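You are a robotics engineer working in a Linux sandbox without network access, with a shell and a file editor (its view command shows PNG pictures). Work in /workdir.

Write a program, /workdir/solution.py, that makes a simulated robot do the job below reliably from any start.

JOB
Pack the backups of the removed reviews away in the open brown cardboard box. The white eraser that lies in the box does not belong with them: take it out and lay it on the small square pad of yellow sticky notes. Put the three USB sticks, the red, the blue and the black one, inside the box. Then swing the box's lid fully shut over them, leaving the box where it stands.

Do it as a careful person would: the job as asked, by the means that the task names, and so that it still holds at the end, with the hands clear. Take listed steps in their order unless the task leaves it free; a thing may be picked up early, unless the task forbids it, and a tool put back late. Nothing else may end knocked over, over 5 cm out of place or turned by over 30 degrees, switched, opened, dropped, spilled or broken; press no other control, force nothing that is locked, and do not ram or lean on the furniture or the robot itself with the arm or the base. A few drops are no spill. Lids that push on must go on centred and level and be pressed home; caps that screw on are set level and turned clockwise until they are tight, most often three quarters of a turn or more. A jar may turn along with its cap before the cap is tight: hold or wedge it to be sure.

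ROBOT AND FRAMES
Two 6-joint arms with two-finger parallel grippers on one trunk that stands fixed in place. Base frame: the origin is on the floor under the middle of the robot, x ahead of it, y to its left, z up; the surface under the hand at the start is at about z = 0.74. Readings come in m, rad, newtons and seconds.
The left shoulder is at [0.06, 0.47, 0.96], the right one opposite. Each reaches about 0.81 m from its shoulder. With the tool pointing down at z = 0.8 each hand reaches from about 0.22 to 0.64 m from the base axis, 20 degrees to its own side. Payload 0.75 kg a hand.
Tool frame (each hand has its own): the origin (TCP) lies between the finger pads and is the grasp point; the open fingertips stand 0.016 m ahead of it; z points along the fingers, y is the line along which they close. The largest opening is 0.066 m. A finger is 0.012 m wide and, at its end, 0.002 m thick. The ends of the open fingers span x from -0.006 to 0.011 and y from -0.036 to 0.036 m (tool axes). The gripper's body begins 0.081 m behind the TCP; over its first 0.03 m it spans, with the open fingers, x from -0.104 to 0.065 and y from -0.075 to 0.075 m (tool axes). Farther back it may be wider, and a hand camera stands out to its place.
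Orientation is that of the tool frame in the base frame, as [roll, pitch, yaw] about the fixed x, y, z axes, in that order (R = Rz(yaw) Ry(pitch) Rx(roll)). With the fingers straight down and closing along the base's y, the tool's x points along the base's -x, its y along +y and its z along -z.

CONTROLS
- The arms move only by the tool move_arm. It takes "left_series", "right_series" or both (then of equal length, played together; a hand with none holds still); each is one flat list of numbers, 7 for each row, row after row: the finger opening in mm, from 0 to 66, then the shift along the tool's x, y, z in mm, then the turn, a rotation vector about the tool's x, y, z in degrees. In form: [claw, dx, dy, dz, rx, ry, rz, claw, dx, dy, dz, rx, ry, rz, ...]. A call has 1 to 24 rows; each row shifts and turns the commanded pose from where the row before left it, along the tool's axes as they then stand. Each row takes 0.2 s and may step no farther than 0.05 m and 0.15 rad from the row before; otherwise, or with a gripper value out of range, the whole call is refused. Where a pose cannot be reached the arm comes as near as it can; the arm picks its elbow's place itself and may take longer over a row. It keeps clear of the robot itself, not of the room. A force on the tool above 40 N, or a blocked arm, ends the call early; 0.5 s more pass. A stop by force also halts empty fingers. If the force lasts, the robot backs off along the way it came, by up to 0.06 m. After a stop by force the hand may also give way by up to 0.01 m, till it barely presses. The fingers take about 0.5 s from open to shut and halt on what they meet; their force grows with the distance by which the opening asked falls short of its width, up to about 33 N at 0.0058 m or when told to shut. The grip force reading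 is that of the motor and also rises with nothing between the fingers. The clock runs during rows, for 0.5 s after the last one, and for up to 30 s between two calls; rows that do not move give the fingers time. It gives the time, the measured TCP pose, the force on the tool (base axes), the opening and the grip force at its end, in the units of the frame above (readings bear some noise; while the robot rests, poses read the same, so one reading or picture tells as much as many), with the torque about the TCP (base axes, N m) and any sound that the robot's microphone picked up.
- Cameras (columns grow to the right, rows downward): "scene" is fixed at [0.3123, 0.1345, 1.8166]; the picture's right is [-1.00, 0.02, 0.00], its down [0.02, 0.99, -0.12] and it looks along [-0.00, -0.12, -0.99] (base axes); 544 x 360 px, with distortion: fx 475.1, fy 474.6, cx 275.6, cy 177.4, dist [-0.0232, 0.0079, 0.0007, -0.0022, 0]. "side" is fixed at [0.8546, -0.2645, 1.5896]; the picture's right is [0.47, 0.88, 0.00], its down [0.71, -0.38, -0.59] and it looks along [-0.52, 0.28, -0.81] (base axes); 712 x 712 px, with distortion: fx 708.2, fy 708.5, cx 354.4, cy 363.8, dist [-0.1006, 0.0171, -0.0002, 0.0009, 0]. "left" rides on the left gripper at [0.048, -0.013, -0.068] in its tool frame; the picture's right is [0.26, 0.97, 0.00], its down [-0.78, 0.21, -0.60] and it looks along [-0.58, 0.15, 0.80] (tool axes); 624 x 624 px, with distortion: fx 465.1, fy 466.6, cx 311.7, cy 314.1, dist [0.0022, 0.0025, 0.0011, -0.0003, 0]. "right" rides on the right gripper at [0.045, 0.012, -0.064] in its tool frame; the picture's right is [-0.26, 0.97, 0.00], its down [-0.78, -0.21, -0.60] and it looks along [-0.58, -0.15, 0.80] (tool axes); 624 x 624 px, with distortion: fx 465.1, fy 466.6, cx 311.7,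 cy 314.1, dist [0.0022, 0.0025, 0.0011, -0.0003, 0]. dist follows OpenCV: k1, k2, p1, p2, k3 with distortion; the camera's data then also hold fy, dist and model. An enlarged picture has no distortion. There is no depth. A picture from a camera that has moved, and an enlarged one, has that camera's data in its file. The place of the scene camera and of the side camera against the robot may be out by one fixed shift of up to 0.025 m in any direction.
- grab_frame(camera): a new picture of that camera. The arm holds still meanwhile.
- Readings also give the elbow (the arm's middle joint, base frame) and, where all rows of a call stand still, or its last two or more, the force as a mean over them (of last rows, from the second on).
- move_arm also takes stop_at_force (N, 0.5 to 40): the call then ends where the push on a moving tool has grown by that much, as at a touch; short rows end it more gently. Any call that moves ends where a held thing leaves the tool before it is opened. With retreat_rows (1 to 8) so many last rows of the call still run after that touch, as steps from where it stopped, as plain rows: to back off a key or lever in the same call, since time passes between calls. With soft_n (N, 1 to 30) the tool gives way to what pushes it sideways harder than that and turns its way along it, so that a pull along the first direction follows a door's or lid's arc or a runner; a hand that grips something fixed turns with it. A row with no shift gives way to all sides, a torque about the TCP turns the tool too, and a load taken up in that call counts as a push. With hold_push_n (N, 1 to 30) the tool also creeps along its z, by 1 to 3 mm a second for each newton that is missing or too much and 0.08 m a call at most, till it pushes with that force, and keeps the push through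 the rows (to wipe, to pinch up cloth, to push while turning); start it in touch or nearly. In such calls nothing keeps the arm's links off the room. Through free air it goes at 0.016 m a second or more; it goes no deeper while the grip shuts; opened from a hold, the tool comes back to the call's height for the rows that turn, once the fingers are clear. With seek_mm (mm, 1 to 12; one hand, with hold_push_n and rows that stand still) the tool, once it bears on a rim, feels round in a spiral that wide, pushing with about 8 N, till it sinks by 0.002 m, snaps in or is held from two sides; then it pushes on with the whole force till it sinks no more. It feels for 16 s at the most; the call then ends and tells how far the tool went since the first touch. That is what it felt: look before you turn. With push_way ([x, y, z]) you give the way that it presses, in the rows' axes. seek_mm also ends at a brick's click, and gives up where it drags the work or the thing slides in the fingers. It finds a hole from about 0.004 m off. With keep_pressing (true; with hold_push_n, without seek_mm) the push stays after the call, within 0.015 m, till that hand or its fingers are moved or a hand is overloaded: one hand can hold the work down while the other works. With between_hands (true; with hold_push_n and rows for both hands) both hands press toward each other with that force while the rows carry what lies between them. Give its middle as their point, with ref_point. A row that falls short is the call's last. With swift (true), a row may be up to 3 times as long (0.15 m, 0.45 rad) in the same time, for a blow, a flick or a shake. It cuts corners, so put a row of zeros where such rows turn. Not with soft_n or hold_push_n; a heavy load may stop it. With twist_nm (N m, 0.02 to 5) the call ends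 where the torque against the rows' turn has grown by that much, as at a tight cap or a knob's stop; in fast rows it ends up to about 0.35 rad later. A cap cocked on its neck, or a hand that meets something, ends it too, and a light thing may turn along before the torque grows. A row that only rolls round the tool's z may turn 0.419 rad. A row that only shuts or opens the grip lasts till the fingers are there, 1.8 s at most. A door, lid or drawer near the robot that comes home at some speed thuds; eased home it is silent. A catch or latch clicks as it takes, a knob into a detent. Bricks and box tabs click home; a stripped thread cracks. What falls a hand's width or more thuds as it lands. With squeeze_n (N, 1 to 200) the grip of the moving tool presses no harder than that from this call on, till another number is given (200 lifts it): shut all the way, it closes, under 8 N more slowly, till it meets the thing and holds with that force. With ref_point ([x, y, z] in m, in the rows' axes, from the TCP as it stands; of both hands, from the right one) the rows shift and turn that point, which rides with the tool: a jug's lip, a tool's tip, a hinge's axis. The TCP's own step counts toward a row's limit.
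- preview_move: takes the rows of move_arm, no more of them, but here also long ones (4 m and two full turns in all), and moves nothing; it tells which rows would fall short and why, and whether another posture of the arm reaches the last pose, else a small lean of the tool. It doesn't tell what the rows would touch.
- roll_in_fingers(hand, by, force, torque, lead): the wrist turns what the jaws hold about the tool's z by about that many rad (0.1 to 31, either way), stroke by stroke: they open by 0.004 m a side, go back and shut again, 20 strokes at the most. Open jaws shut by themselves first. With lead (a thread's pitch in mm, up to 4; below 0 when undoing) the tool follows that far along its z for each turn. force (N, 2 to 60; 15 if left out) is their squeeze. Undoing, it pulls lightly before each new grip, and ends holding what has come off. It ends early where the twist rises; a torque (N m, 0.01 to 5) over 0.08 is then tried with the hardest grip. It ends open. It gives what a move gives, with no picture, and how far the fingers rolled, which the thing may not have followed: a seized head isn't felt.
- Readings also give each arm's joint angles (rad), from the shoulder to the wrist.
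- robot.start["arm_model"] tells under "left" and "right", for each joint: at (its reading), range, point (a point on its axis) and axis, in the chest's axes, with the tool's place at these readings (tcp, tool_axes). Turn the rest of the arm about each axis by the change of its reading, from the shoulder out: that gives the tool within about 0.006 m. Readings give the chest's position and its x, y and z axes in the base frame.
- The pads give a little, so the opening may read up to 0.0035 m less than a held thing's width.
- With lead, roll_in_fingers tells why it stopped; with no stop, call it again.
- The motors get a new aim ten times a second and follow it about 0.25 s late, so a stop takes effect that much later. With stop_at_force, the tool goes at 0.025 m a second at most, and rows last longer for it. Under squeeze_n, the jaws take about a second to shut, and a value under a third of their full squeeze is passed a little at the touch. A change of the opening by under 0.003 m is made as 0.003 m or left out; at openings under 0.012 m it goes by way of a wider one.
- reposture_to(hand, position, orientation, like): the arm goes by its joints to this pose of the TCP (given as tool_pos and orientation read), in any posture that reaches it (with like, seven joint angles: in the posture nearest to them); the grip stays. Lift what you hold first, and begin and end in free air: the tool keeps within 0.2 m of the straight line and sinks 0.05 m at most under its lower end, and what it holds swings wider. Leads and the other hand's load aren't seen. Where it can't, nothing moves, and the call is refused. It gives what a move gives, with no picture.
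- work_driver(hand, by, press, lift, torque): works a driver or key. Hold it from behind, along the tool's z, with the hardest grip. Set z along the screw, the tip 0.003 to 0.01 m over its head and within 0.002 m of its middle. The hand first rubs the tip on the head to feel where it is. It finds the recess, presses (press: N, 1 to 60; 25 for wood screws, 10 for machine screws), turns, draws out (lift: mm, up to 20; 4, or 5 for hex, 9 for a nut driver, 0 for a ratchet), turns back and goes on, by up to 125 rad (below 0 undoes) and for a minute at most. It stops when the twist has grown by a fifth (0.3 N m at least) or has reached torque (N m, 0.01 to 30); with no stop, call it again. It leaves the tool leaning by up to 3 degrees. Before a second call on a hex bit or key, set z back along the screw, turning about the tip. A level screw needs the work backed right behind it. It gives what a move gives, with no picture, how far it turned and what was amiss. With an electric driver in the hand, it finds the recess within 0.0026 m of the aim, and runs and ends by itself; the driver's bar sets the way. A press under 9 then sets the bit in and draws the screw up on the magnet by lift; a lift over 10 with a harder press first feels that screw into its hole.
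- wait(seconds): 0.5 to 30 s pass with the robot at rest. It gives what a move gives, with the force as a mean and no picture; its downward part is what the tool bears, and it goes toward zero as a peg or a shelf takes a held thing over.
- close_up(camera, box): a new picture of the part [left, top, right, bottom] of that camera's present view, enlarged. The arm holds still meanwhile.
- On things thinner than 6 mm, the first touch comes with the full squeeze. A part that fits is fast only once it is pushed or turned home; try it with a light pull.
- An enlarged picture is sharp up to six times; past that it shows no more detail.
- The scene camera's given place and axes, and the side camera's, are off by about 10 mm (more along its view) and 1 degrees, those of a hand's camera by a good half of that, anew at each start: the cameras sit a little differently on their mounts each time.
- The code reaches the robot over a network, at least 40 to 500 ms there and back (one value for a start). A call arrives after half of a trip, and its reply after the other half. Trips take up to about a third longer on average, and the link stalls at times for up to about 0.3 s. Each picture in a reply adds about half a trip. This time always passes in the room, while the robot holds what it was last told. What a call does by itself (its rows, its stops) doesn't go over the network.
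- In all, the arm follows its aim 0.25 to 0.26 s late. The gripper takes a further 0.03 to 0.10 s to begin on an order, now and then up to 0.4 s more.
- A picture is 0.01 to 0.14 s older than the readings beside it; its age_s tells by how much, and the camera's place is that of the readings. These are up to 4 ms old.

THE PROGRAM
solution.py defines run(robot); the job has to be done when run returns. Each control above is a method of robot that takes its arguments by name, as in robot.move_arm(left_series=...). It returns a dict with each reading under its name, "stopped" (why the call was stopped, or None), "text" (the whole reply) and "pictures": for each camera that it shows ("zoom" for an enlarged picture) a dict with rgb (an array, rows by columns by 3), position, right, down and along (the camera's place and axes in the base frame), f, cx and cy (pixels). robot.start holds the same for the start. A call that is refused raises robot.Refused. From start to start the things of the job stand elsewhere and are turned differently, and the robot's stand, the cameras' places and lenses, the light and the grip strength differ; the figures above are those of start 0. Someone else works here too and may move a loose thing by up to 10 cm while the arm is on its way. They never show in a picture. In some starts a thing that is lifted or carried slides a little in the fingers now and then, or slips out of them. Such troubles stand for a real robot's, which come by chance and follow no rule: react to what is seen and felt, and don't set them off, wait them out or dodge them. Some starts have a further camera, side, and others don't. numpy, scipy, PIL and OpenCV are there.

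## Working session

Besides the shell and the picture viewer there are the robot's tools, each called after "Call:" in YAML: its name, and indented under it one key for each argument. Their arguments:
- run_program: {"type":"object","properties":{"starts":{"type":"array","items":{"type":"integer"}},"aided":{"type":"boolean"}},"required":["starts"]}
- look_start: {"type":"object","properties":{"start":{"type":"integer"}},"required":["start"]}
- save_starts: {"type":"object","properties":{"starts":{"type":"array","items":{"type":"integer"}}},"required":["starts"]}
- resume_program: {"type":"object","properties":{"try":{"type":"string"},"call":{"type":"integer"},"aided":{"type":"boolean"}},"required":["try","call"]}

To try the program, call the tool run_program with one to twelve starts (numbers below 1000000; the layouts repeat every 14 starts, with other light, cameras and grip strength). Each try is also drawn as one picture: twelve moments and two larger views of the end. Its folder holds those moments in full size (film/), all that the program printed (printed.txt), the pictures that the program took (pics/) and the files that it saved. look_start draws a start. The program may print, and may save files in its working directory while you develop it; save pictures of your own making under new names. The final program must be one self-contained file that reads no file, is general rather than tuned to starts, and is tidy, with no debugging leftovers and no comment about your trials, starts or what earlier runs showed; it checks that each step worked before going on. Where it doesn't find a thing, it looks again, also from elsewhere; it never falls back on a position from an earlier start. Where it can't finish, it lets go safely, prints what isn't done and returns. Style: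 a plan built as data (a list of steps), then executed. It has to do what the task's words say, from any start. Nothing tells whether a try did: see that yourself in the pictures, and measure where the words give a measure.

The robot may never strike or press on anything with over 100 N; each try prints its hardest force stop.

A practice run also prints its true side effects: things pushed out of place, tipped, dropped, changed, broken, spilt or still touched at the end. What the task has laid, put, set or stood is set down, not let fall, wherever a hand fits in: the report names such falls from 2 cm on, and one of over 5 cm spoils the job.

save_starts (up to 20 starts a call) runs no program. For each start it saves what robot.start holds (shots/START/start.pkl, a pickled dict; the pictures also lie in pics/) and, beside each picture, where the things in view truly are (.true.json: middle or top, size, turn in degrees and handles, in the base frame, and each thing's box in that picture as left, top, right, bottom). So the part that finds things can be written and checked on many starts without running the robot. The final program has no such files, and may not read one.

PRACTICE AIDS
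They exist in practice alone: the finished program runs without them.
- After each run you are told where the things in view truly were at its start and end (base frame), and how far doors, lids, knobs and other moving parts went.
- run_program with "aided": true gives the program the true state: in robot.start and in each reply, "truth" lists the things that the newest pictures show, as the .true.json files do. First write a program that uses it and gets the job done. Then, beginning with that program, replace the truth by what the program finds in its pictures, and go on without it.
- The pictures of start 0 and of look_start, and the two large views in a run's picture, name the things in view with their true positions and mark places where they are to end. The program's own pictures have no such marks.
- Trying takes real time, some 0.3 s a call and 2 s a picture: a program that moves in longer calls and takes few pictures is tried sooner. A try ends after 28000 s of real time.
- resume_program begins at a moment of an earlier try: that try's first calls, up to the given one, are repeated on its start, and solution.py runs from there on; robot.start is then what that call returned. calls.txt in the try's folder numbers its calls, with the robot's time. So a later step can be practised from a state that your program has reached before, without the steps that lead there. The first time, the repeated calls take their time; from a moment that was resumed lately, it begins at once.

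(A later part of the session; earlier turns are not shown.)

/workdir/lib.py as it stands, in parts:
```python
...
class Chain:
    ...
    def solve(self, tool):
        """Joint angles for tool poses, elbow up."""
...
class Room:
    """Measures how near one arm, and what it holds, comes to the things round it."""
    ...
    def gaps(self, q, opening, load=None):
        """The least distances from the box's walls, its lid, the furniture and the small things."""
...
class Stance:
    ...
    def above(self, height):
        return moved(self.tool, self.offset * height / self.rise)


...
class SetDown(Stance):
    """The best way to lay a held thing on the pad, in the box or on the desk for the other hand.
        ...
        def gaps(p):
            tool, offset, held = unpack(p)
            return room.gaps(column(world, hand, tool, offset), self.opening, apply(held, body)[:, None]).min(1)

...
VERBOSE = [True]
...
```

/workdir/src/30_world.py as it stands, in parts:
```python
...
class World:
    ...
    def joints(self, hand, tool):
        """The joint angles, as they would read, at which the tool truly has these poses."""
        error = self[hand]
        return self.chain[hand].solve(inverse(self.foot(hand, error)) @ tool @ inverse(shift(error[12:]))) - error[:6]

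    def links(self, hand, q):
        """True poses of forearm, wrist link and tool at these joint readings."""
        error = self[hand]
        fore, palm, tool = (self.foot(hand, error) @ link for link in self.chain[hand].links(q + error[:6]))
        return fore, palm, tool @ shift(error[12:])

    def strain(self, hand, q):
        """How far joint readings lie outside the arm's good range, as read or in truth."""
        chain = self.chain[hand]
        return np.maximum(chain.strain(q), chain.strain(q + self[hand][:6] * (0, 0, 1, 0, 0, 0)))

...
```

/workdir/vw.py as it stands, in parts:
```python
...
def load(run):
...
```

Call:
run_program:
  starts: [67,4,85,87,88,89,90,91,93,94,96,97]

```text
start 67: the program ran to its end; ended at 343 s after 186 calls; force stops 0; side effects: none; picture: runs/016_start67/film.png
truly, at the start (base frame, m): eraser middle [0.422, -0.023, 0.75], turned -84.0 degrees; sticky notes middle [0.545, 0.169, 0.745], turned -179.0 degrees; usb stick middle [0.309, 0.286, 0.744], turned 135.0 degrees; cardboard box middle [0.429, 0.016, 0.777], turned -100.0 degrees; usb stick middle [0.496, -0.286, 0.744], turned -41.0 degrees; usb stick middle [0.473, -0.134, 0.744], turned -44.0 degrees; box lid middle [0.511, 0.002, 0.888], turned to 105.0 degrees (shut 0.0, open 110.0)
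truly, at the end (base frame, m): eraser middle [0.546, 0.168, 0.756], turned -73.0 degrees; sticky notes middle [0.545, 0.169, 0.745], turned -179.0 degrees; usb stick middle [0.43, 0.055, 0.748], turned -9.0 degrees; cardboard box middle [0.43, 0.015, 0.777], turned -100.0 degrees; usb stick middle [0.418, 0.026, 0.748], turned 169.0 degrees; usb stick middle [0.42, -0.015, 0.748], turned 169.0 degrees; box lid middle [0.421, 0.017, 0.815], turned to -0.0 degrees (shut 0.0, open 110.0)
truly, parts that move: box lid turns from 0 (shut) to 110 (open) degrees: 105 at the start, -0 to 105.1 on the way, -0 at the end; right arrow key slides from 0 (shut) to 1 (open) mm: -0 at the start, -0 to -0 on the way, -0 at the end; down arrow key slides from 0 (shut) to 1 (open) mm: -0 at the start, -0 to -0 on the way, -0 at the end; mouse back button slides from 0 (shut) to 1 (open) mm: -0 at the start, -0 to -0 on the way, -0 at the end; right shift key slides from 0 (shut) to 1 (open) mm: -0 at the start, -0 to -0 on the way, -0 at the end; up arrow key slides from 0 (shut) to 1 (open) mm: -0 at the start, -0 to -0 on the way, -0 at the end; mouse forward button slides from 0 (shut) to 1 (open) mm: -0 at the start, -0 to -0 on the way, -0 at the end; enter key slides from 0 (shut) to 1 (open) mm: -0 at the start, -0 to -0 on the way, -0 at the end
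Done: the eraser is on the pad, the sticks are in the box and the lid is shut.

start 4: the program ran to its end; ended at 357 s after 183 calls; force stops 0; side effects: none; picture: runs/016_start4/film.png
truly, at the start (base frame, m): eraser middle [0.454, 0.045, 0.75], turned 130.0 degrees; sticky notes middle [0.454, 0.236, 0.745], turned -88.0 degrees; usb stick middle [0.283, 0.201, 0.744], turned 49.0 degrees; cardboard box middle [0.47, 0.008, 0.777], turned 114.0 degrees; usb stick middle [0.284, -0.125, 0.744], turned 152.0 degrees; usb stick middle [0.436, -0.167, 0.744], turned -141.0 degrees; box lid middle [0.394, -0.025, 0.888], turned to 105.0 degrees (shut 0.0, open 110.0)
truly, at the end (base frame, m): eraser middle [0.455, 0.235, 0.756], turned 135.0 degrees; sticky notes middle [0.454, 0.237, 0.745], turned -88.0 degrees; usb stick middle [0.467, 0.04, 0.748], turned -62.0 degrees; cardboard box middle [0.472, 0.01, 0.777], turned 114.0 degrees; usb stick middle [0.514, -0.005, 0.748], turned 25.0 degrees; usb stick middle [0.486, 0.019, 0.756], turned -177.0 degrees; box lid middle [0.481, 0.014, 0.815], turned to -0.0 degrees (shut 0.0, open 110.0)
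truly, parts that move: box lid turns from 0 (shut) to 110 (open) degrees: 105 at the start, -0 to 105.1 on the way, -0 at the end; right arrow key slides from 0 (shut) to 1 (open) mm: -0 at the start, -0 to -0 on the way, -0 at the end; down arrow key slides from 0 (shut) to 1 (open) mm: -0 at the start, -0 to -0 on the way, -0 at the end; right shift key slides from 0 (shut) to 1 (open) mm: -0 at the start, -0 to -0 on the way, -0 at the end; up arrow key slides from 0 (shut) to 1 (open) mm: -0 at the start, -0 to -0 on the way, -0 at the end; mouse back button slides from 0 (shut) to 1 (open) mm: -0 at the start, -0 to -0 on the way, -0 at the end; enter key slides from 0 (shut) to 1 (open) mm: -0 at the start, -0 to -0 on the way, -0 at the end; quote key slides from 0 (shut) to 1 (open) mm: -0 at the start, -0 to -0 on the way, -0 at the end
Done: the eraser is on the pad, the sticks are in the box and the lid is shut.

start 85: the program ran to its end; ended at 355 s after 172 calls; force stops 0; side effects: none; picture: runs/016_start85/film.png
truly, at the start (base frame, m): eraser middle [0.421, 0.015, 0.75], turned -175.0 degrees; sticky notes middle [0.401, 0.319, 0.745], turned 17.0 degrees; usb stick middle [0.41, 0.182, 0.744], turned -172.0 degrees; cardboard box middle [0.46, 0.007, 0.777], turned 169.0 degrees; usb stick middle [0.318, -0.097, 0.744], turned 2.0 degrees; usb stick middle [0.47, -0.145, 0.744], turned 21.0 degrees; box lid middle [0.444, -0.075, 0.888], turned to 105.0 degrees (shut 0.0, open 110.0)
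truly, at the end (base frame, m): eraser middle [0.407, 0.319, 0.756], turned 9.0 degrees; sticky notes middle [0.401, 0.319, 0.745], turned 17.0 degrees; usb stick middle [0.423, 0.028, 0.748], turned -103.0 degrees; cardboard box middle [0.462, 0.008, 0.777], turned 169.0 degrees; usb stick middle [0.501, 0.014, 0.748], turned 59.0 degrees; usb stick middle [0.47, 0.023, 0.748], turned 41.0 degrees; box lid middle [0.463, 0.018, 0.815], turned to -0.0 degrees (shut 0.0, open 110.0)
truly, parts that move: box lid turns from 0 (shut) to 110 (open) degrees: 105 at the start, -0 to 105.2 on the way, -0 at the end; down arrow key slides from 0 (shut) to 1 (open) mm: -0 at the start, -0 to -0 on the way, -0 at the end; right arrow key slides from 0 (shut) to 1 (open) mm: -0 at the start, -0 to -0 on the way, -0 at the end; up arrow key slides from 0 (shut) to 1 (open) mm: -0 at the start, -0 to -0 on the way, -0 at the end; right shift key slides from 0 (shut) to 1 (open) mm: -0 at the start, -0 to -0 on the way, -0 at the end; quote key slides from 0 (shut) to 1 (open) mm: -0 at the start, -0 to -0 on the way, -0 at the end; enter key slides from 0 (shut) to 1 (open) mm: -0 at the start, -0 to -0 on the way, -0 at the end; mouse back button slides from 0 (shut) to 1 (open) mm: -0 at the start, -0 to -0 on the way, -0 at the end
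Done: the eraser is on the pad, the sticks are in the box and the lid is shut.

start 87: the program ran to its end; ended at 318 s after 174 calls; force stops 0; side effects: none; picture: runs/016_start87/film.png
truly, at the start (base frame, m): eraser middle [0.41, 0.091, 0.75], turned 110.0 degrees; sticky notes middle [0.48, 0.316, 0.745], turned -149.0 degrees; usb stick middle [0.337, 0.268, 0.744], turned -52.0 degrees; cardboard box middle [0.413, 0.051, 0.777], turned 94.0 degrees; usb stick middle [0.343, -0.141, 0.744], turned 132.0 degrees; usb stick middle [0.518, -0.199, 0.744], turned -140.0 degrees; box lid middle [0.33, 0.045, 0.888], turned to 105.0 degrees (shut 0.0, open 110.0)
truly, at the end (base frame, m): eraser middle [0.482, 0.316, 0.756], turned 113.0 degrees; sticky notes middle [0.48, 0.316, 0.745], turned -149.0 degrees; usb stick middle [0.41, 0.058, 0.748], turned -160.0 degrees; cardboard box middle [0.411, 0.048, 0.777], turned 94.0 degrees; usb stick middle [0.416, 0.083, 0.748], turned -146.0 degrees; usb stick middle [0.428, 0.027, 0.748], turned -175.0 degrees; box lid middle [0.421, 0.048, 0.815], turned to -0.0 degrees (shut 0.0, open 110.0)
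truly, parts that move: box lid turns from 0 (shut) to 110 (open) degrees: 105 at the start, -0 to 105.4 on the way, -0 at the end; down arrow key slides from 0 (shut) to 1 (open) mm: -0 at the start, -0 to -0 on the way, -0 at the end; right arrow key slides from 0 (shut) to 1 (open) mm: -0 at the start, -0 to -0 on the way, -0 at the end; up arrow key slides from 0 (shut) to 1 (open) mm: -0 at the start, -0 to -0 on the way, -0 at the end; right shift key slides from 0 (shut) to 1 (open) mm: -0 at the start, -0 to -0 on the way, -0 at the end; quote key slides from 0 (shut) to 1 (open) mm: -0 at the start, -0 to -0 on the way, -0 at the end; enter key slides from 0 (shut) to 1 (open) mm: -0 at the start, -0 to -0 on the way, -0 at the end; letter d key slides from 0 (shut) to 1 (open) mm: -0 at the start, -0 to -0 on the way, -0 at the end
Done: the eraser is on the pad, the sticks are in the box and the lid is shut.

start 88: the program ran to its end; ended at 404 s after 182 calls; force stops 0; side effects: none; picture: runs/016_start88/film.png
truly, at the start (base frame, m): eraser middle [0.454, 0.045, 0.75], turned 130.0 degrees; sticky notes middle [0.454, 0.236, 0.745], turned -88.0 degrees; usb stick middle [0.283, 0.201, 0.744], turned 49.0 degrees; cardboard box middle [0.47, 0.008, 0.777], turned 114.0 degrees; usb stick middle [0.284, -0.125, 0.744], turned 151.0 degrees; usb stick middle [0.436, -0.167, 0.744], turned -141.0 degrees; box lid middle [0.394, -0.025, 0.888], turned to 105.0 degrees (shut 0.0, open 110.0); right arrow key middle [0.674, 0.26, 0.746], slid to -0.0 (shut 0.0, open 0.001); down arrow key middle [0.672, 0.281, 0.746], slid to -0.0 (shut 0.0, open 0.001)
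truly, at the end (base frame, m): eraser middle [0.457, 0.237, 0.756], turned 148.0 degrees; sticky notes middle [0.454, 0.236, 0.745], turned -88.0 degrees; usb stick middle [0.466, 0.019, 0.748], turned 55.0 degrees; cardboard box middle [0.471, 0.008, 0.777], turned 114.0 degrees; usb stick middle [0.47, 0.029, 0.757], turned -155.0 degrees; usb stick middle [0.486, -0.006, 0.752], turned -174.0 degrees; box lid middle [0.479, 0.011, 0.815], turned to -0.0 degrees (shut 0.0, open 110.0)
truly, parts that move: box lid turns from 0 (shut) to 110 (open) degrees: 105 at the start, -0 to 105.9 on the way, -0 at the end; right arrow key slides from 0 (shut) to 1 (open) mm: -0 at the start, -0 to -0 on the way, -0 at the end; down arrow key slides from 0 (shut) to 1 (open) mm: -0 at the start, -0 to -0 on the way, -0 at the end; right shift key slides from 0 (shut) to 1 (open) mm: -0 at the start, -0 to -0 on the way, -0 at the end; up arrow key slides from 0 (shut) to 1 (open) mm: -0 at the start, -0 to -0 on the way, -0 at the end; mouse back button slides from 0 (shut) to 1 (open) mm: -0 at the start, -0 to -0 on the way, -0 at the end; enter key slides from 0 (shut) to 1 (open) mm: -0 at the start, -0 to -0 on the way, -0 at the end; quote key slides from 0 (shut) to 1 (open) mm: -0 at the start, -0 to -0 on the way, -0 at the end
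Done: the eraser is on the pad, the sticks are in the box and the lid is shut.

start 89: the program ran to its end; ended at 351 s after 188 calls; force stops 0; side effects: none; picture: runs/016_start89/film.png
truly, at the start (base frame, m): eraser middle [0.478, 0.051, 0.75], turned 36.0 degrees; sticky notes middle [0.46, 0.35, 0.745], turned -43.0 degrees; usb stick middle [0.257, 0.258, 0.744], turned -107.0 degrees; cardboard box middle [0.44, 0.038, 0.777], turned 20.0 degrees; usb stick middle [0.432, -0.098, 0.744], turned -160.0 degrees; usb stick middle [0.406, -0.238, 0.744], turned -138.0 degrees; box lid middle [0.412, 0.116, 0.888], turned to 105.0 degrees (shut 0.0, open 110.0)
truly, at the end (base frame, m): eraser middle [0.457, 0.346, 0.756], turned -147.0 degrees; sticky notes middle [0.46, 0.35, 0.745], turned -43.0 degrees; usb stick middle [0.483, 0.032, 0.748], turned -34.0 degrees; cardboard box middle [0.439, 0.036, 0.777], turned 20.0 degrees; usb stick middle [0.433, 0.044, 0.748], turned -118.0 degrees; usb stick middle [0.402, 0.04, 0.748], turned 91.0 degrees; box lid middle [0.442, 0.027, 0.815], turned to -0.0 degrees (shut 0.0, open 110.0)
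truly, parts that move: box lid turns from 0 (shut) to 110 (open) degrees: 105 at the start, -0 to 105.5 on the way, -0 at the end; down arrow key slides from 0 (shut) to 1 (open) mm: -0 at the start, -0 to -0 on the way, -0 at the end; right arrow key slides from 0 (shut) to 1 (open) mm: -0 at the start, -0 to -0 on the way, -0 at the end; up arrow key slides from 0 (shut) to 1 (open) mm: -0 at the start, -0 to -0 on the way, -0 at the end; right shift key slides from 0 (shut) to 1 (open) mm: -0 at the start, -0 to -0 on the way, -0 at the end; quote key slides from 0 (shut) to 1 (open) mm: -0 at the start, -0 to -0 on the way, -0 at the end; enter key slides from 0 (shut) to 1 (open) mm: -0 at the start, -0 to -0 on the way, -0 at the end; letter f key slides from 0 (shut) to 1 (open) mm: -0 at the start, -0 to -0 on the way, -0 at the end
Done: the eraser is on the pad, the sticks are in the box and the lid is shut.

start 90: the program ran to its end; ended at 351 s after 194 calls; force stops 0; side effects: none; picture: runs/016_start90/film.png
truly, at the start (base frame, m): eraser middle [0.427, 0.044, 0.75], turned 131.0 degrees; sticky notes middle [0.466, 0.209, 0.745], turned 173.0 degrees; usb stick middle [0.331, 0.23, 0.744], turned -25.0 degrees; cardboard box middle [0.444, 0.008, 0.777], turned 115.0 degrees; usb stick middle [0.502, -0.256, 0.744], turned -1.0 degrees; usb stick middle [0.524, -0.204, 0.744], turned 44.0 degrees; box lid middle [0.368, -0.027, 0.888], turned to 105.0 degrees (shut 0.0, open 110.0)
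truly, at the end (base frame, m): eraser middle [0.467, 0.208, 0.756], turned 116.0 degrees; sticky notes middle [0.466, 0.209, 0.745], turned 173.0 degrees; usb stick middle [0.458, 0.016, 0.748], turned 41.0 degrees; cardboard box middle [0.447, 0.003, 0.777], turned 114.0 degrees; usb stick middle [0.473, 0.017, 0.757], turned -4.0 degrees; usb stick middle [0.479, -0.013, 0.752], turned -6.0 degrees; box lid middle [0.456, 0.006, 0.815], turned to -0.0 degrees (shut 0.0, open 110.0)
truly, parts that move: box lid turns from 0 (shut) to 110 (open) degrees: 105 at the start, -0 to 105.6 on the way, -0 at the end; right arrow key slides from 0 (shut) to 1 (open) mm: -0 at the start, -0 to -0 on the way, -0 at the end; down arrow key slides from 0 (shut) to 1 (open) mm: -0 at the start, -0 to -0 on the way, -0 at the end; mouse back button slides from 0 (shut) to 1 (open) mm: -0 at the start, -0 to -0 on the way, -0 at the end; right shift key slides from 0 (shut) to 1 (open) mm: -0 at the start, -0 to -0 on the way, -0 at the end; up arrow key slides from 0 (shut) to 1 (open) mm: -0 at the start, -0 to -0 on the way, -0 at the end; mouse forward button slides from 0 (shut) to 1 (open) mm: -0 at the start, -0 to -0 on the way, -0 at the end; enter key slides from 0 (shut) to 1 (open) mm: -0 at the start, -0 to -0 on the way, -0 at the end
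lay the eraser on the pad: the eraser lies 0.03 m from where it was
Done: the eraser is on the pad, the sticks are in the box and the lid is shut.

start 91: the program ran to its end; ended at 353 s after 184 calls; force stops 0; side effects: none; picture: runs/016_start91/film.png
truly, at the start (base frame, m): eraser middle [0.299, 0.009, 0.75], turned 157.0 degrees; sticky notes middle [0.437, 0.151, 0.745], turned -88.0 degrees; usb stick middle [0.339, 0.231, 0.744], turned -119.0 degrees; cardboard box middle [0.33, -0.016, 0.777], turned 141.0 degrees; usb stick middle [0.324, -0.255, 0.744], turned -56.0 degrees; usb stick middle [0.407, -0.182, 0.744], turned -82.0 degrees; box lid middle [0.278, -0.081, 0.888], turned to 105.0 degrees (shut 0.0, open 110.0)
truly, at the end (base frame, m): eraser middle [0.439, 0.15, 0.756], turned -119.0 degrees; sticky notes middle [0.434, 0.153, 0.745], turned -88.0 degrees; usb stick middle [0.363, -0.039, 0.748], turned -127.0 degrees; cardboard box middle [0.328, -0.018, 0.777], turned 142.0 degrees; usb stick middle [0.312, 0.014, 0.748], turned 52.0 degrees; usb stick middle [0.335, -0.018, 0.748], turned 51.0 degrees; box lid middle [0.334, -0.011, 0.815], turned to -0.0 degrees (shut 0.0, open 110.0)
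truly, parts that move: box lid turns from 0 (shut) to 110 (open) degrees: 105 at the start, -0 to 106.4 on the way, -0 at the end; right arrow key slides from 0 (shut) to 1 (open) mm: -0 at the start, -0 to -0 on the way, -0 at the end; down arrow key slides from 0 (shut) to 1 (open) mm: -0 at the start, -0 to -0 on the way, -0 at the end; mouse back button slides from 0 (shut) to 1 (open) mm: -0 at the start, -0 to -0 on the way, -0 at the end; right shift key slides from 0 (shut) to 1 (open) mm: -0 at the start, -0 to -0 on the way, -0 at the end; up arrow key slides from 0 (shut) to 1 (open) mm: -0 at the start, -0 to -0 on the way, -0 at the end; mouse forward button slides from 0 (shut) to 1 (open) mm: -0 at the start, -0 to -0 on the way, -0 at the end; enter key slides from 0 (shut) to 1 (open) mm: -0 at the start, -0 to -0 on the way, -0 at the end
Done: the eraser is on the pad, the sticks are in the box and the lid is shut.

start 93: the program ran to its end; ended at 316 s after 177 calls; force stops 0; side effects: none; picture: runs/016_start93/film.png
truly, at the start (base frame, m): eraser middle [0.432, 0.033, 0.75], turned 12.0 degrees; sticky notes middle [0.428, 0.43, 0.745], turned -146.0 degrees; usb stick middle [0.436, 0.225, 0.744], turned 38.0 degrees; cardboard box middle [0.392, 0.036, 0.777], turned -4.0 degrees; usb stick middle [0.396, -0.101, 0.744], turned -139.0 degrees; usb stick middle [0.472, -0.18, 0.744], turned 103.0 degrees; box lid middle [0.398, 0.119, 0.888], turned to 105.0 degrees (shut 0.0, open 110.0)
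truly, at the end (base frame, m): eraser middle [0.434, 0.427, 0.756], turned -36.0 degrees; sticky notes middle [0.427, 0.429, 0.745], turned -146.0 degrees; usb stick middle [0.398, 0.021, 0.748], turned -94.0 degrees; cardboard box middle [0.394, 0.039, 0.777], turned -3.0 degrees; usb stick middle [0.433, 0.034, 0.748], turned 87.0 degrees; usb stick middle [0.362, 0.042, 0.748], turned 86.0 degrees; box lid middle [0.394, 0.03, 0.815], turned to -0.0 degrees (shut 0.0, open 110.0)
truly, parts that move: box lid turns from 0 (shut) to 110 (open) degrees: 105 at the start, -0 to 105.2 on the way, -0 at the end; down arrow key slides from 0 (shut) to 1 (open) mm: -0 at the start, -0 to -0 on the way, -0 at the end; right arrow key slides from 0 (shut) to 1 (open) mm: -0 at the start, -0 to -0 on the way, -0 at the end; up arrow key slides from 0 (shut) to 1 (open) mm: -0 at the start, -0 to -0 on the way, -0 at the end; right shift key slides from 0 (shut) to 1 (open) mm: -0 at the start, -0 to -0 on the way, -0 at the end; quote key slides from 0 (shut) to 1 (open) mm: -0 at the start, -0 to -0 on the way, -0 at the end; letter f key slides from 0 (shut) to 1 (open) mm: -0 at the start, -0 to -0 on the way, -0 at the end; letter z key slides from 0 (shut) to 1 (open) mm: -0 at the start, -0 to -0 on the way, -0 at the end
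Done: the eraser is on the pad, the sticks are in the box and the lid is shut.

start 94: the program ran to its end; ended at 582 s after 275 calls; force stops 0; side effects: none; picture: runs/016_start94/film.png
truly, at the start (base frame, m): eraser middle [0.474, 0.077, 0.75], turned -5.0 degrees; sticky notes middle [0.498, 0.294, 0.745], turned 162.0 degrees; usb stick middle [0.31, 0.263, 0.744], turned -86.0 degrees; cardboard box middle [0.437, 0.091, 0.777], turned -21.0 degrees; usb stick middle [0.311, -0.246, 0.744], turned -45.0 degrees; usb stick middle [0.463, -0.261, 0.744], turned 68.0 degrees; box lid middle [0.467, 0.168, 0.888], turned to 105.0 degrees (shut 0.0, open 110.0)
truly, at the end (base frame, m): eraser middle [0.5, 0.293, 0.756], turned -89.0 degrees; sticky notes middle [0.498, 0.294, 0.745], turned 162.0 degrees; usb stick middle [0.4, 0.099, 0.748], turned 70.0 degrees; cardboard box middle [0.439, 0.091, 0.777], turned -21.0 degrees; usb stick middle [0.465, 0.077, 0.748], turned 69.0 degrees; usb stick middle [0.435, 0.089, 0.748], turned 69.0 degrees; box lid middle [0.436, 0.082, 0.815], turned to -0.0 degrees (shut 0.0, open 110.0)
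truly, parts that move: box lid turns from 0 (shut) to 110 (open) degrees: 105 at the start, -0 to 105.3 on the way, -0 at the end; down arrow key slides from 0 (shut) to 1 (open) mm: -0 at the start, -0 to -0 on the way, -0 at the end; right arrow key slides from 0 (shut) to 1 (open) mm: -0 at the start, -0 to -0 on the way, -0 at the end; up arrow key slides from 0 (shut) to 1 (open) mm: -0 at the start, -0 to -0 on the way, -0 at the end; right shift key slides from 0 (shut) to 1 (open) mm: -0 at the start, -0 to -0 on the way, -0 at the end; enter key slides from 0 (shut) to 1 (open) mm: -0 at the start, -0 to -0 on the way, -0 at the end; mouse back button slides from 0 (shut) to 1 (open) mm: -0 at the start, -0 to -0 on the way, -0 at the end; letter f key slides from 0 (shut) to 1 (open) mm: -0 at the start, -0 to -0 on the way, -0 at the end
put the blue stick in the box: the blue stick lies 0.02 m from where it was
Done: the eraser is on the pad, the sticks are in the box and the lid is shut.

start 96: the program ran to its end; ended at 510 s after 247 calls; force stops 0; side effects: none; picture: runs/016_start96/film.png
truly, at the start (base frame, m): eraser middle [0.483, 0.12, 0.75], turned 25.0 degrees; sticky notes middle [0.465, 0.317, 0.745], turned -48.0 degrees; usb stick middle [0.284, 0.253, 0.744], turned 7.0 degrees; cardboard box middle [0.443, 0.114, 0.777], turned 9.0 degrees; usb stick middle [0.337, -0.271, 0.744], turned 117.0 degrees; usb stick middle [0.473, -0.239, 0.744], turned 53.0 degrees; box lid middle [0.43, 0.196, 0.888], turned to 105.0 degrees (shut 0.0, open 110.0)
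truly, at the end (base frame, m): eraser middle [0.467, 0.317, 0.756], turned -55.0 degrees; sticky notes middle [0.465, 0.317, 0.745], turned -48.0 degrees; usb stick middle [0.449, 0.105, 0.748], turned -80.0 degrees; cardboard box middle [0.445, 0.113, 0.777], turned 9.0 degrees; usb stick middle [0.483, 0.112, 0.748], turned 100.0 degrees; usb stick middle [0.411, 0.106, 0.748], turned 98.0 degrees; box lid middle [0.447, 0.104, 0.815], turned to -0.0 degrees (shut 0.0, open 110.0)
truly, parts that move: box lid turns from 0 (shut) to 110 (open) degrees: 105 at the start, -0 to 105.3 on the way, -0 at the end; down arrow key slides from 0 (shut) to 1 (open) mm: -0 at the start, -0 to -0 on the way, -0 at the end; right arrow key slides from 0 (shut) to 1 (open) mm: -0 at the start, -0 to -0 on the way, -0 at the end; up arrow key slides from 0 (shut) to 1 (open) mm: -0 at the start, -0 to -0 on the way, -0 at the end; right shift key slides from 0 (shut) to 1 (open) mm: -0 at the start, -0 to -0 on the way, -0 at the end; quote key slides from 0 (shut) to 1 (open) mm: -0 at the start, -0 to -0 on the way, -0 at the end; enter key slides from 0 (shut) to 1 (open) mm: -0 at the start, -0 to -0 on the way, -0 at the end; mouse back button slides from 0 (shut) to 1 (open) mm: -0 at the start, -0 to -0 on the way, -0 at the end
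Done: the eraser is on the pad, the sticks are in the box and the lid is shut.

start 97: the program ran to its end; ended at 1133 s after 603 calls; force stops 0; side effects: box was pushed out of place; picture: runs/016_start97/film.png
truly, at the start (base frame, m): eraser middle [0.315, 0.029, 0.75], turned -167.0 degrees; sticky notes middle [0.399, 0.373, 0.745], turned 56.0 degrees; usb stick middle [0.288, 0.2, 0.744], turned -30.0 degrees; cardboard box middle [0.355, 0.027, 0.777], turned 177.0 degrees; usb stick middle [0.246, -0.245, 0.744], turned 36.0 degrees; usb stick middle [0.425, -0.084, 0.744], turned 137.0 degrees; box lid middle [0.351, -0.056, 0.888], turned to 105.0 degrees (shut 0.0, open 110.0)
truly, at the end (base frame, m): eraser middle [0.4, 0.374, 0.756], turned -69.0 degrees; sticky notes middle [0.4, 0.373, 0.745], turned 56.0 degrees; usb stick middle [0.427, -0.239, 0.748], turned -21.0 degrees; cardboard box middle [0.376, -0.296, 0.777], turned 72.0 degrees; usb stick middle [0.434, -0.288, 0.748], turned -108.0 degrees; usb stick middle [0.358, -0.28, 0.748], turned 161.0 degrees; box lid middle [0.293, -0.268, 0.887], turned to 108.0 degrees (shut 0.0, open 110.0); index card middle [0.54, -0.49, 0.74], turned -6.0 degrees
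truly, parts that move: box lid turns from 0 (shut) to 110 (open) degrees: 105 at the start, 91 to 110 on the way, 108 at the end; down arrow key slides from 0 (shut) to 1 (open) mm: -0 at the start, -0 to -0 on the way, -0 at the end; right arrow key slides from 0 (shut) to 1 (open) mm: -0 at the start, -0 to -0 on the way, -0 at the end; letter x key slides from 0 (shut) to 1 (open) mm: -0 at the start, -0 to -0 on the way, -0 at the end; up arrow key slides from 0 (shut) to 1 (open) mm: -0 at the start, -0 to -0 on the way, -0 at the end; function key slides from 0 (shut) to 1 (open) mm: -0 at the start, -0 to -0 on the way, -0 at the end; letter z key slides from 0 (shut) to 1 (open) mm: -0 at the start, -0 to -0 on the way, -0 at the end; letter f key slides from 0 (shut) to 1 (open) mm: -0 at the start, -0 to -0 on the way, -0 at the end
put the blue stick in the box: the blue stick lies 0.07 m from where it was
put the black stick in the box: the box or its lid is not where it was
see that the three sticks are in the box: the red stick was not found
see that the three sticks are in the box: the red stick was not found
see that the three sticks are in the box: the red stick was not found
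see that the three sticks are in the box: the red stick was not found
see that the three sticks are in the box: the red stick was not found
see that the three sticks are in the box: the red stick was not found
see that the three sticks are in the box: the red stick was not found
see that the three sticks are in the box: the red stick was not found
see that the three sticks are in the box: the red stick was not found
see that the three sticks are in the box: the red stick was not found
Not done: see that the three sticks are in the box; shut the lid; see that the eraser is on the pad; take the hands clear
```

```bash
cd /workdir && awk '/put the blue/{f=1} f' runs/016_start97/log.txt | head -120 | cut -c1-200
```

```text
[150] ===== put the blue stick in the box
[150] route right 6.9 5.0 [0.0976 0.0608 0.0112 1.    ] [0.012  0.0124 0.0669 0.0106]
[150] path 2 short 0.0000 trials 0
[157] path 2 short 0.0000 trials 0
[161] mount right 126 [ 0.004   0.0014 -0.0062 -0.0053 -0.0093  0.0031]
[161] fuse right box 135 159 11.3
[161] path 2 short 0.0000 trials 0
[165] fuse right box 112 135 1.2
[165] path 2 short 0.0000 trials 0
[172] fuse right box 154 166 2.8
[172] path 2 short 0.0000 trials 0
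[176] fuse right box 119 121 3.8
[176] put blue stick right box 6.895734084726378 [-0.2905  0.0122 -0.0015 -0.0001  0.2991  0.0458  0.03    0.001  -0.0033] [0.0976 0.0608 0.0112 1.    ]
[176] path 4 short 0.0000 trials 91
[184] fuse right box 0 0 0.0
[184] check box right False misfit 0.000
[184] cover blue stick 1.00
[184] fuse right blue stick 65 65 22.1
[184] strayed 0.014959566515341907
[186] settle 0 [-0.4  0.3  1.2] [0. 0. 0. 0. 0. 0.]
[196] settle 4 [ 0.2  0.1 -0.2] [ 0.  6.  1. -4.  1.  7.]
[196] cover blue stick 0.00
[196] cover blue stick 1.00
[196] fuse right blue stick 45 48 19.8
[196] strayed 0.06798606800395646
[196] PROBLEM the blue stick lies 0.07 m from where it was
[202] route right 3.1 3.7 [0.1534 0.1152 0.0147 1.    ] [0.015  0.0205 0.0734 0.0088]
[202] put blue stick right box 3.128180187112748 [-0.5564  0.0067 -0.      0.0516  0.1352  0.0324  0.03    0.0015 -0.0017] [0.1534 0.1152 0.0147 1.    ]
[202] path 2 short 0.0007 trials 251
[208] fuse right box 0 0 0.0
[208] check box right False misfit 0.000
[208] cover blue stick 1.00
[208] fuse right blue stick 61 61 0.7
[208] strayed 0.0019488328990440787
[210] settle 0 [ 0.8  0.  -0.1] [ 0.  6.  1. -4.  1.  7.]
[216] settle 2 [-0.5 -0.1 -0.6] [ -1.   5.   2. -10.   2.  11.]
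[216] cover blue stick 0.99
[216] fuse right blue stick 65 65 0.4
[216] strayed 0.001857697415477476
[218] settle 0 [-0.4  0.5 -0.2] [ -1.   5.   2. -10.   2.  11.]
[220] touch [-2.1  0.2 -0.1] [-8.7 -6.6  9.4]
[220] down [-2.1  0.2 -0.1] [-8.7 -6.6  9.4]
[221] gripped 0.0169
[224] grip blue stick 54 51 2.4 [-0.001   0.0002 -0.002  -0.0048  0.024   0.0211]
[224] down [-0.0198  0.0089 -2.0991 -0.1271 -0.0678 -0.0116 -0.0024  0.    ] [0.0159 0.0194 0.0715 0.0068]
[224] path 4 short 0.0000 trials 91
[235] grip blue stick 52 50 0.1 [ 0.     -0.0001 -0.0005  0.0037  0.0142  0.0018]
[235] fuse right box 34 35 13.8
[235] check box right True misfit 0.049
[239] settle 1 [0.7 0.2 0. ] [ 1.  5. -6. -7.  1.  6.]
[250] settle 4 [ 0.9 -1.2 -0.7] [ 2. -0. -1. -4. -1.  3.]
[252] touch [0.7 1.7 4. ] [-15.8 -22.6   8.4]
[254] down [1.2 2.3 3.8] [0.5 0.2 9.8]
[259] fuse right box 47 48 1.3
[259] check box right True misfit 0.013
[259] cover blue stick 0.92
[259] fuse right blue stick 62 62 0.4
[259] laid 0.0020122885528696386
[259] ===== put the black stick in the box
[259] route right 7.2 6.8 [0.0395 0.0119 0.0415 0.103 ] [0.0167 0.0238 0.0612 0.0062]
[259] put black stick right box 7.195496133540957 [ 0.2319  0.0122  0.     -0.073   0.3649  0.0247  0.03    0.0115 -0.0171] [0.0395 0.0119 0.0415 0.103 ]
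[259] path 4 short 0.0000 trials 122
[272] fuse right box 0 0 0.0
[272] check box right False misfit 0.000
[272] cover black stick 0.94
[272] fuse right black stick 62 62 14.4
[272] strayed 0.012500553223776072
[275] settle 0 [-0.5  1.1  0.4] [ 2. -0. -1. -4. -1.  3.]
[284] settle 4 [-1.4  0.7  0.8] [ 1. -0.  3. -7. -2.  4.]
[284] cover black stick 0.89
[284] fuse right black stick 66 66 0.2
[284] strayed 0.001377572147887575
[290] settle 3 [ 0.  -0.4  0. ] [-0. -1.  3. -9. -2.  6.]
[293] touch [0.7 0.2 2.2] [-12.9 -10.1   8.1]
[294] down [0.9 0.3 2.1] [-17.6 -13.1  10.3]
[295] gripped 0.0169
[298] grip black stick 62 62 2.3 [ 0.0014 -0.     -0.      0.0198 -0.0117 -0.0219]
[298] down [-0.0363  0.0133 -0.8012 -0.3014 -0.1061 -0.0143 -0.0032  0.    ] [0.0139 0.0145 0.0681 0.0019]
[298] path 2 short 0.0360 trials 599
[311] grip black stick 62 62 0.3 [ 0.0003  0.0001 -0.0006  0.0064 -0.0229  0.0026]
[311] fuse right box 0 0 0.0
[311] check box right False misfit 0.250
[311] PROBLEM the box or its lid is not where it was
[314] path 4 short 0.0007 trials 392
[328] path 2 short 0.0000 trials 0
[333] grip black stick 60 61 0.5 [-0.0002 -0.0002  0.0008 -0.0007  0.0106  0.0096]
[333] fuse right box 57 85 3.0
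[333] fuse scene box 99 100 1.9
[333] fuse side box 54 53 1.5
[333] down [ 0.0092  0.015  -1.5631 -0.2108  0.0196  0.0144 -0.0042  0.    ] [0.0106 0.0261 0.0646 0.0095]
[333] path 2 short 0.0000 trials 0
[343] grip black stick 60 61 0.1 [-0.      0.0001 -0.      0.0041 -0.0014  0.002 ]
[343] fuse right box 55 50 14.9
[343] check box right True misfit 0.011
[345] settle 0 [-1.8 -0.1 -0.9] [-0. -1.  3. -9. -2.  6.]
[352] settle 2 [ 0.2 -0.4 -0.2] [  1.   2.   2. -16.  -2.  16.]
[354] touch [1.1 1.4 1.4] [ 5.5 -0.3  7.7]
[354] down [1.1 1.4 1.4] [ 5.5 -0.3  7.7]
[360] fuse right box 65 38 3.4
[360] check box right True misfit 0.009
[360] cover black stick 0.59
[360] fuse right black stick 60 61 1.0
[360] laid 0.0032290989615488294
[360] ===== see that the three sticks are in the box
[360] path 2 short 0.0000 trials 0
[364] fuse right box 105 103 5.0
[364] check box right True misfit 0.005
[364] cover red stick 0.00
[364] rough red stick 0.00
[364] cover blue stick 0.00
[364] rough blue stick 0.00
[364] cover black stick 0.72
[364] fuse right black stick 68 69 0.6
[364] path 2 short 0.0000 trials 0
[369] fuse scene box 99 100 1.7
[369] check box scene True misfit 0.010
[369] path 2 short 0.0000 trials 0
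[374] path 2 short 0.0000 trials 0
[377] path 2 short 0.0000 trials 0
[381] path 2 short 0.0000 trials 0
```

View /workdir/runs/016_start97/film.png

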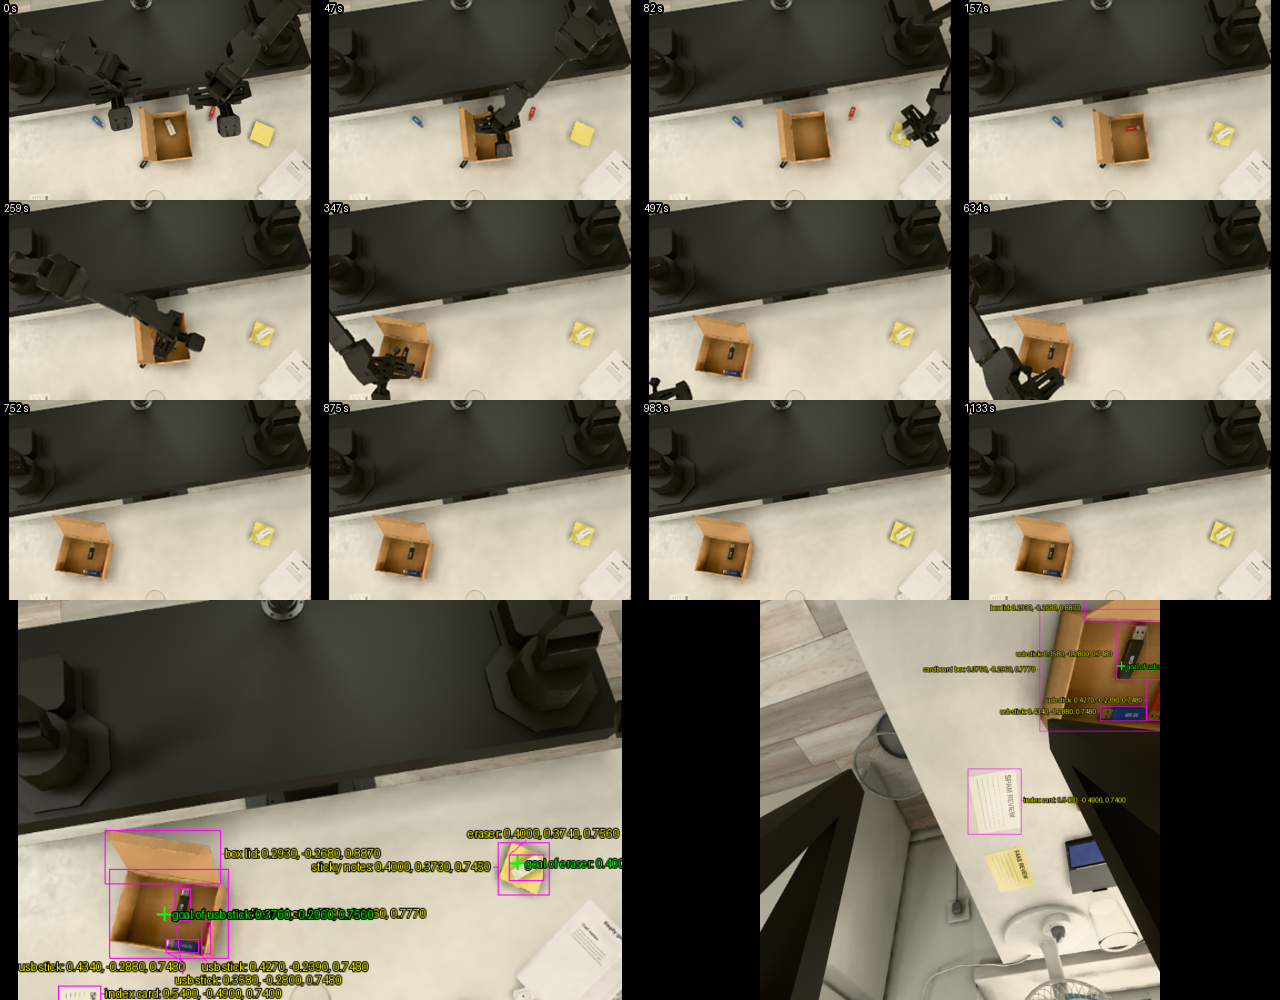

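```bash
cd /workdir && grep -h "path" runs/01[456]*/log.txt | awk '{print $3, $5, $7}' | awk '$2>0' | sort -k2 -n | tail -30 | tr '\n' ';'; echo; cat > t12.py <<'E'
from vw import *
import time
VERBOSE[0]=False
D=load('runs/016_start97')
i=[k for k in D if abs(D[k][4]-298)<1.5][0];v,W,arms,ld,t=D[i]
name,grip=ld['right'];q0=W.chain['right'].solve(arms['right'][0])
down=SetDown(W,'right',name,'box',grip);q1=W.joints('right',down.above(down.rise))
room=Room(W,'right',name,grip)
print(q0,q1,W.strain('right',q0),W.strain('right',q1),W.chain['right'].low,W.chain['right'].high)
for q in np.linspace(q0,q1,12):print(W.links('right',q)[2][:3,3],room.gaps(q[None],0.03)[0])
pickle.dump((W.__dict__|{'chain':{h:c.__dict__ for h,c in W.chain.items()}},q0,q1,name,grip),open('case97.pkl','wb'))
E
python3 t12.py
```

```text
4 0.0002 251;2 0.0005 251;2 0.0005 251;2 0.0007 251;2 0.0007 251;4 0.0007 392;4 0.0008 251;2 0.0010 251;4 0.0011 251;4 0.0018 251;4 0.0020 251;4 0.0029 251;4 0.0032 251;3 0.0046 414;4 0.0047 251;4 0.0084 599;2 0.0360 599;
[0.5295 0.9588 1.0659 0.5397 1.1962 1.2814] [ 1.1256  1.0847  0.5922 -0.1159  1.5056 -0.3362] 0.0 0.0 [-2.8543 -1.5692 -0.061  -2.8543 -1.7326 -2.9043] [2.8543 1.3676 2.8108 2.8543 2.0991 2.9043]
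[ 0.453  -0.1186  0.826 ] [0.0203 0.0136 0.098  0.0857]
[ 0.4422 -0.1031  0.8274] [ 0.0133 -0.0008  0.1051  0.0717]
[ 0.4312 -0.0881  0.8291] [ 0.0087 -0.0007  0.1137  0.0622]
[ 0.42   -0.0735  0.8312] [ 0.0059 -0.0009  0.1234  0.0587]
[ 0.4087 -0.0593  0.8339] [ 0.004  -0.0004  0.1316  0.0597]
[ 0.3972 -0.0454  0.8372] [-0.0012 -0.001   0.1367  0.0613]
[ 0.3855 -0.0318  0.8411] [-0.0029 -0.0009  0.1301  0.063 ]
[ 0.3734 -0.0184  0.8456] [-0.0002 -0.0007  0.1255  0.0634]
[ 0.3608 -0.0053  0.8509] [-0.0006 -0.      0.1158  0.0652]
[0.3478 0.0076 0.8568] [ 0.0049 -0.0004  0.0971  0.0682]
[0.3341 0.0201 0.8635] [0.012  0.0113 0.084  0.0728]
[0.3198 0.0324 0.8709] [0.0207 0.025  0.0752 0.0797]
```

```bash
cd /workdir && python3 - <<'E'
from vw import *
D=load('runs/016_start97')
print([(k,D[k][0].camera,round(D[k][4])) for k in D if 355<D[k][4]<440])
E
awk '/see that the three/{f=1} f' runs/016_start97/log.txt | grep -v path | sed -n 9,24p
```

```text
[(214, 'right', 360), (216, 'right', 364), (219, 'scene', 369), (220, 'side', 369), (222, 'left', 374), (224, 'left', 377), (227, 'right', 384), (229, 'right', 387), (233, 'left', 394), (236, 'right', 400), (238, 'right', 404), (240, 'right', 407), (244, 'left', 412), (247, 'right', 417), (249, 'right', 420), (252, 'left', 426), (255, 'right', 432), (258, 'right', 436)]
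[364] fuse right black stick 68 69 0.6
[369] fuse scene box 99 100 1.7
[369] check box scene True misfit 0.010
[436] PROBLEM the red stick was not found
[442] fuse right box 108 106 2.0
[442] check box right True misfit 0.005
[442] cover black stick 0.71
[442] fuse right black stick 68 69 0.0
[445] fuse scene box 98 100 0.8
[445] check box scene True misfit 0.010
[513] PROBLEM the red stick was not found
[519] fuse right box 104 103 1.8
[519] check box right True misfit 0.005
[519] cover black stick 0.67
[519] fuse right black stick 68 69 0.0
[522] fuse scene box 98 100 0.7
```

```bash
cd /workdir && python3 vw.py runs/016_start97 v/a.png 3 520 216 236 238 240 247 249
```

```text
(no output)
```

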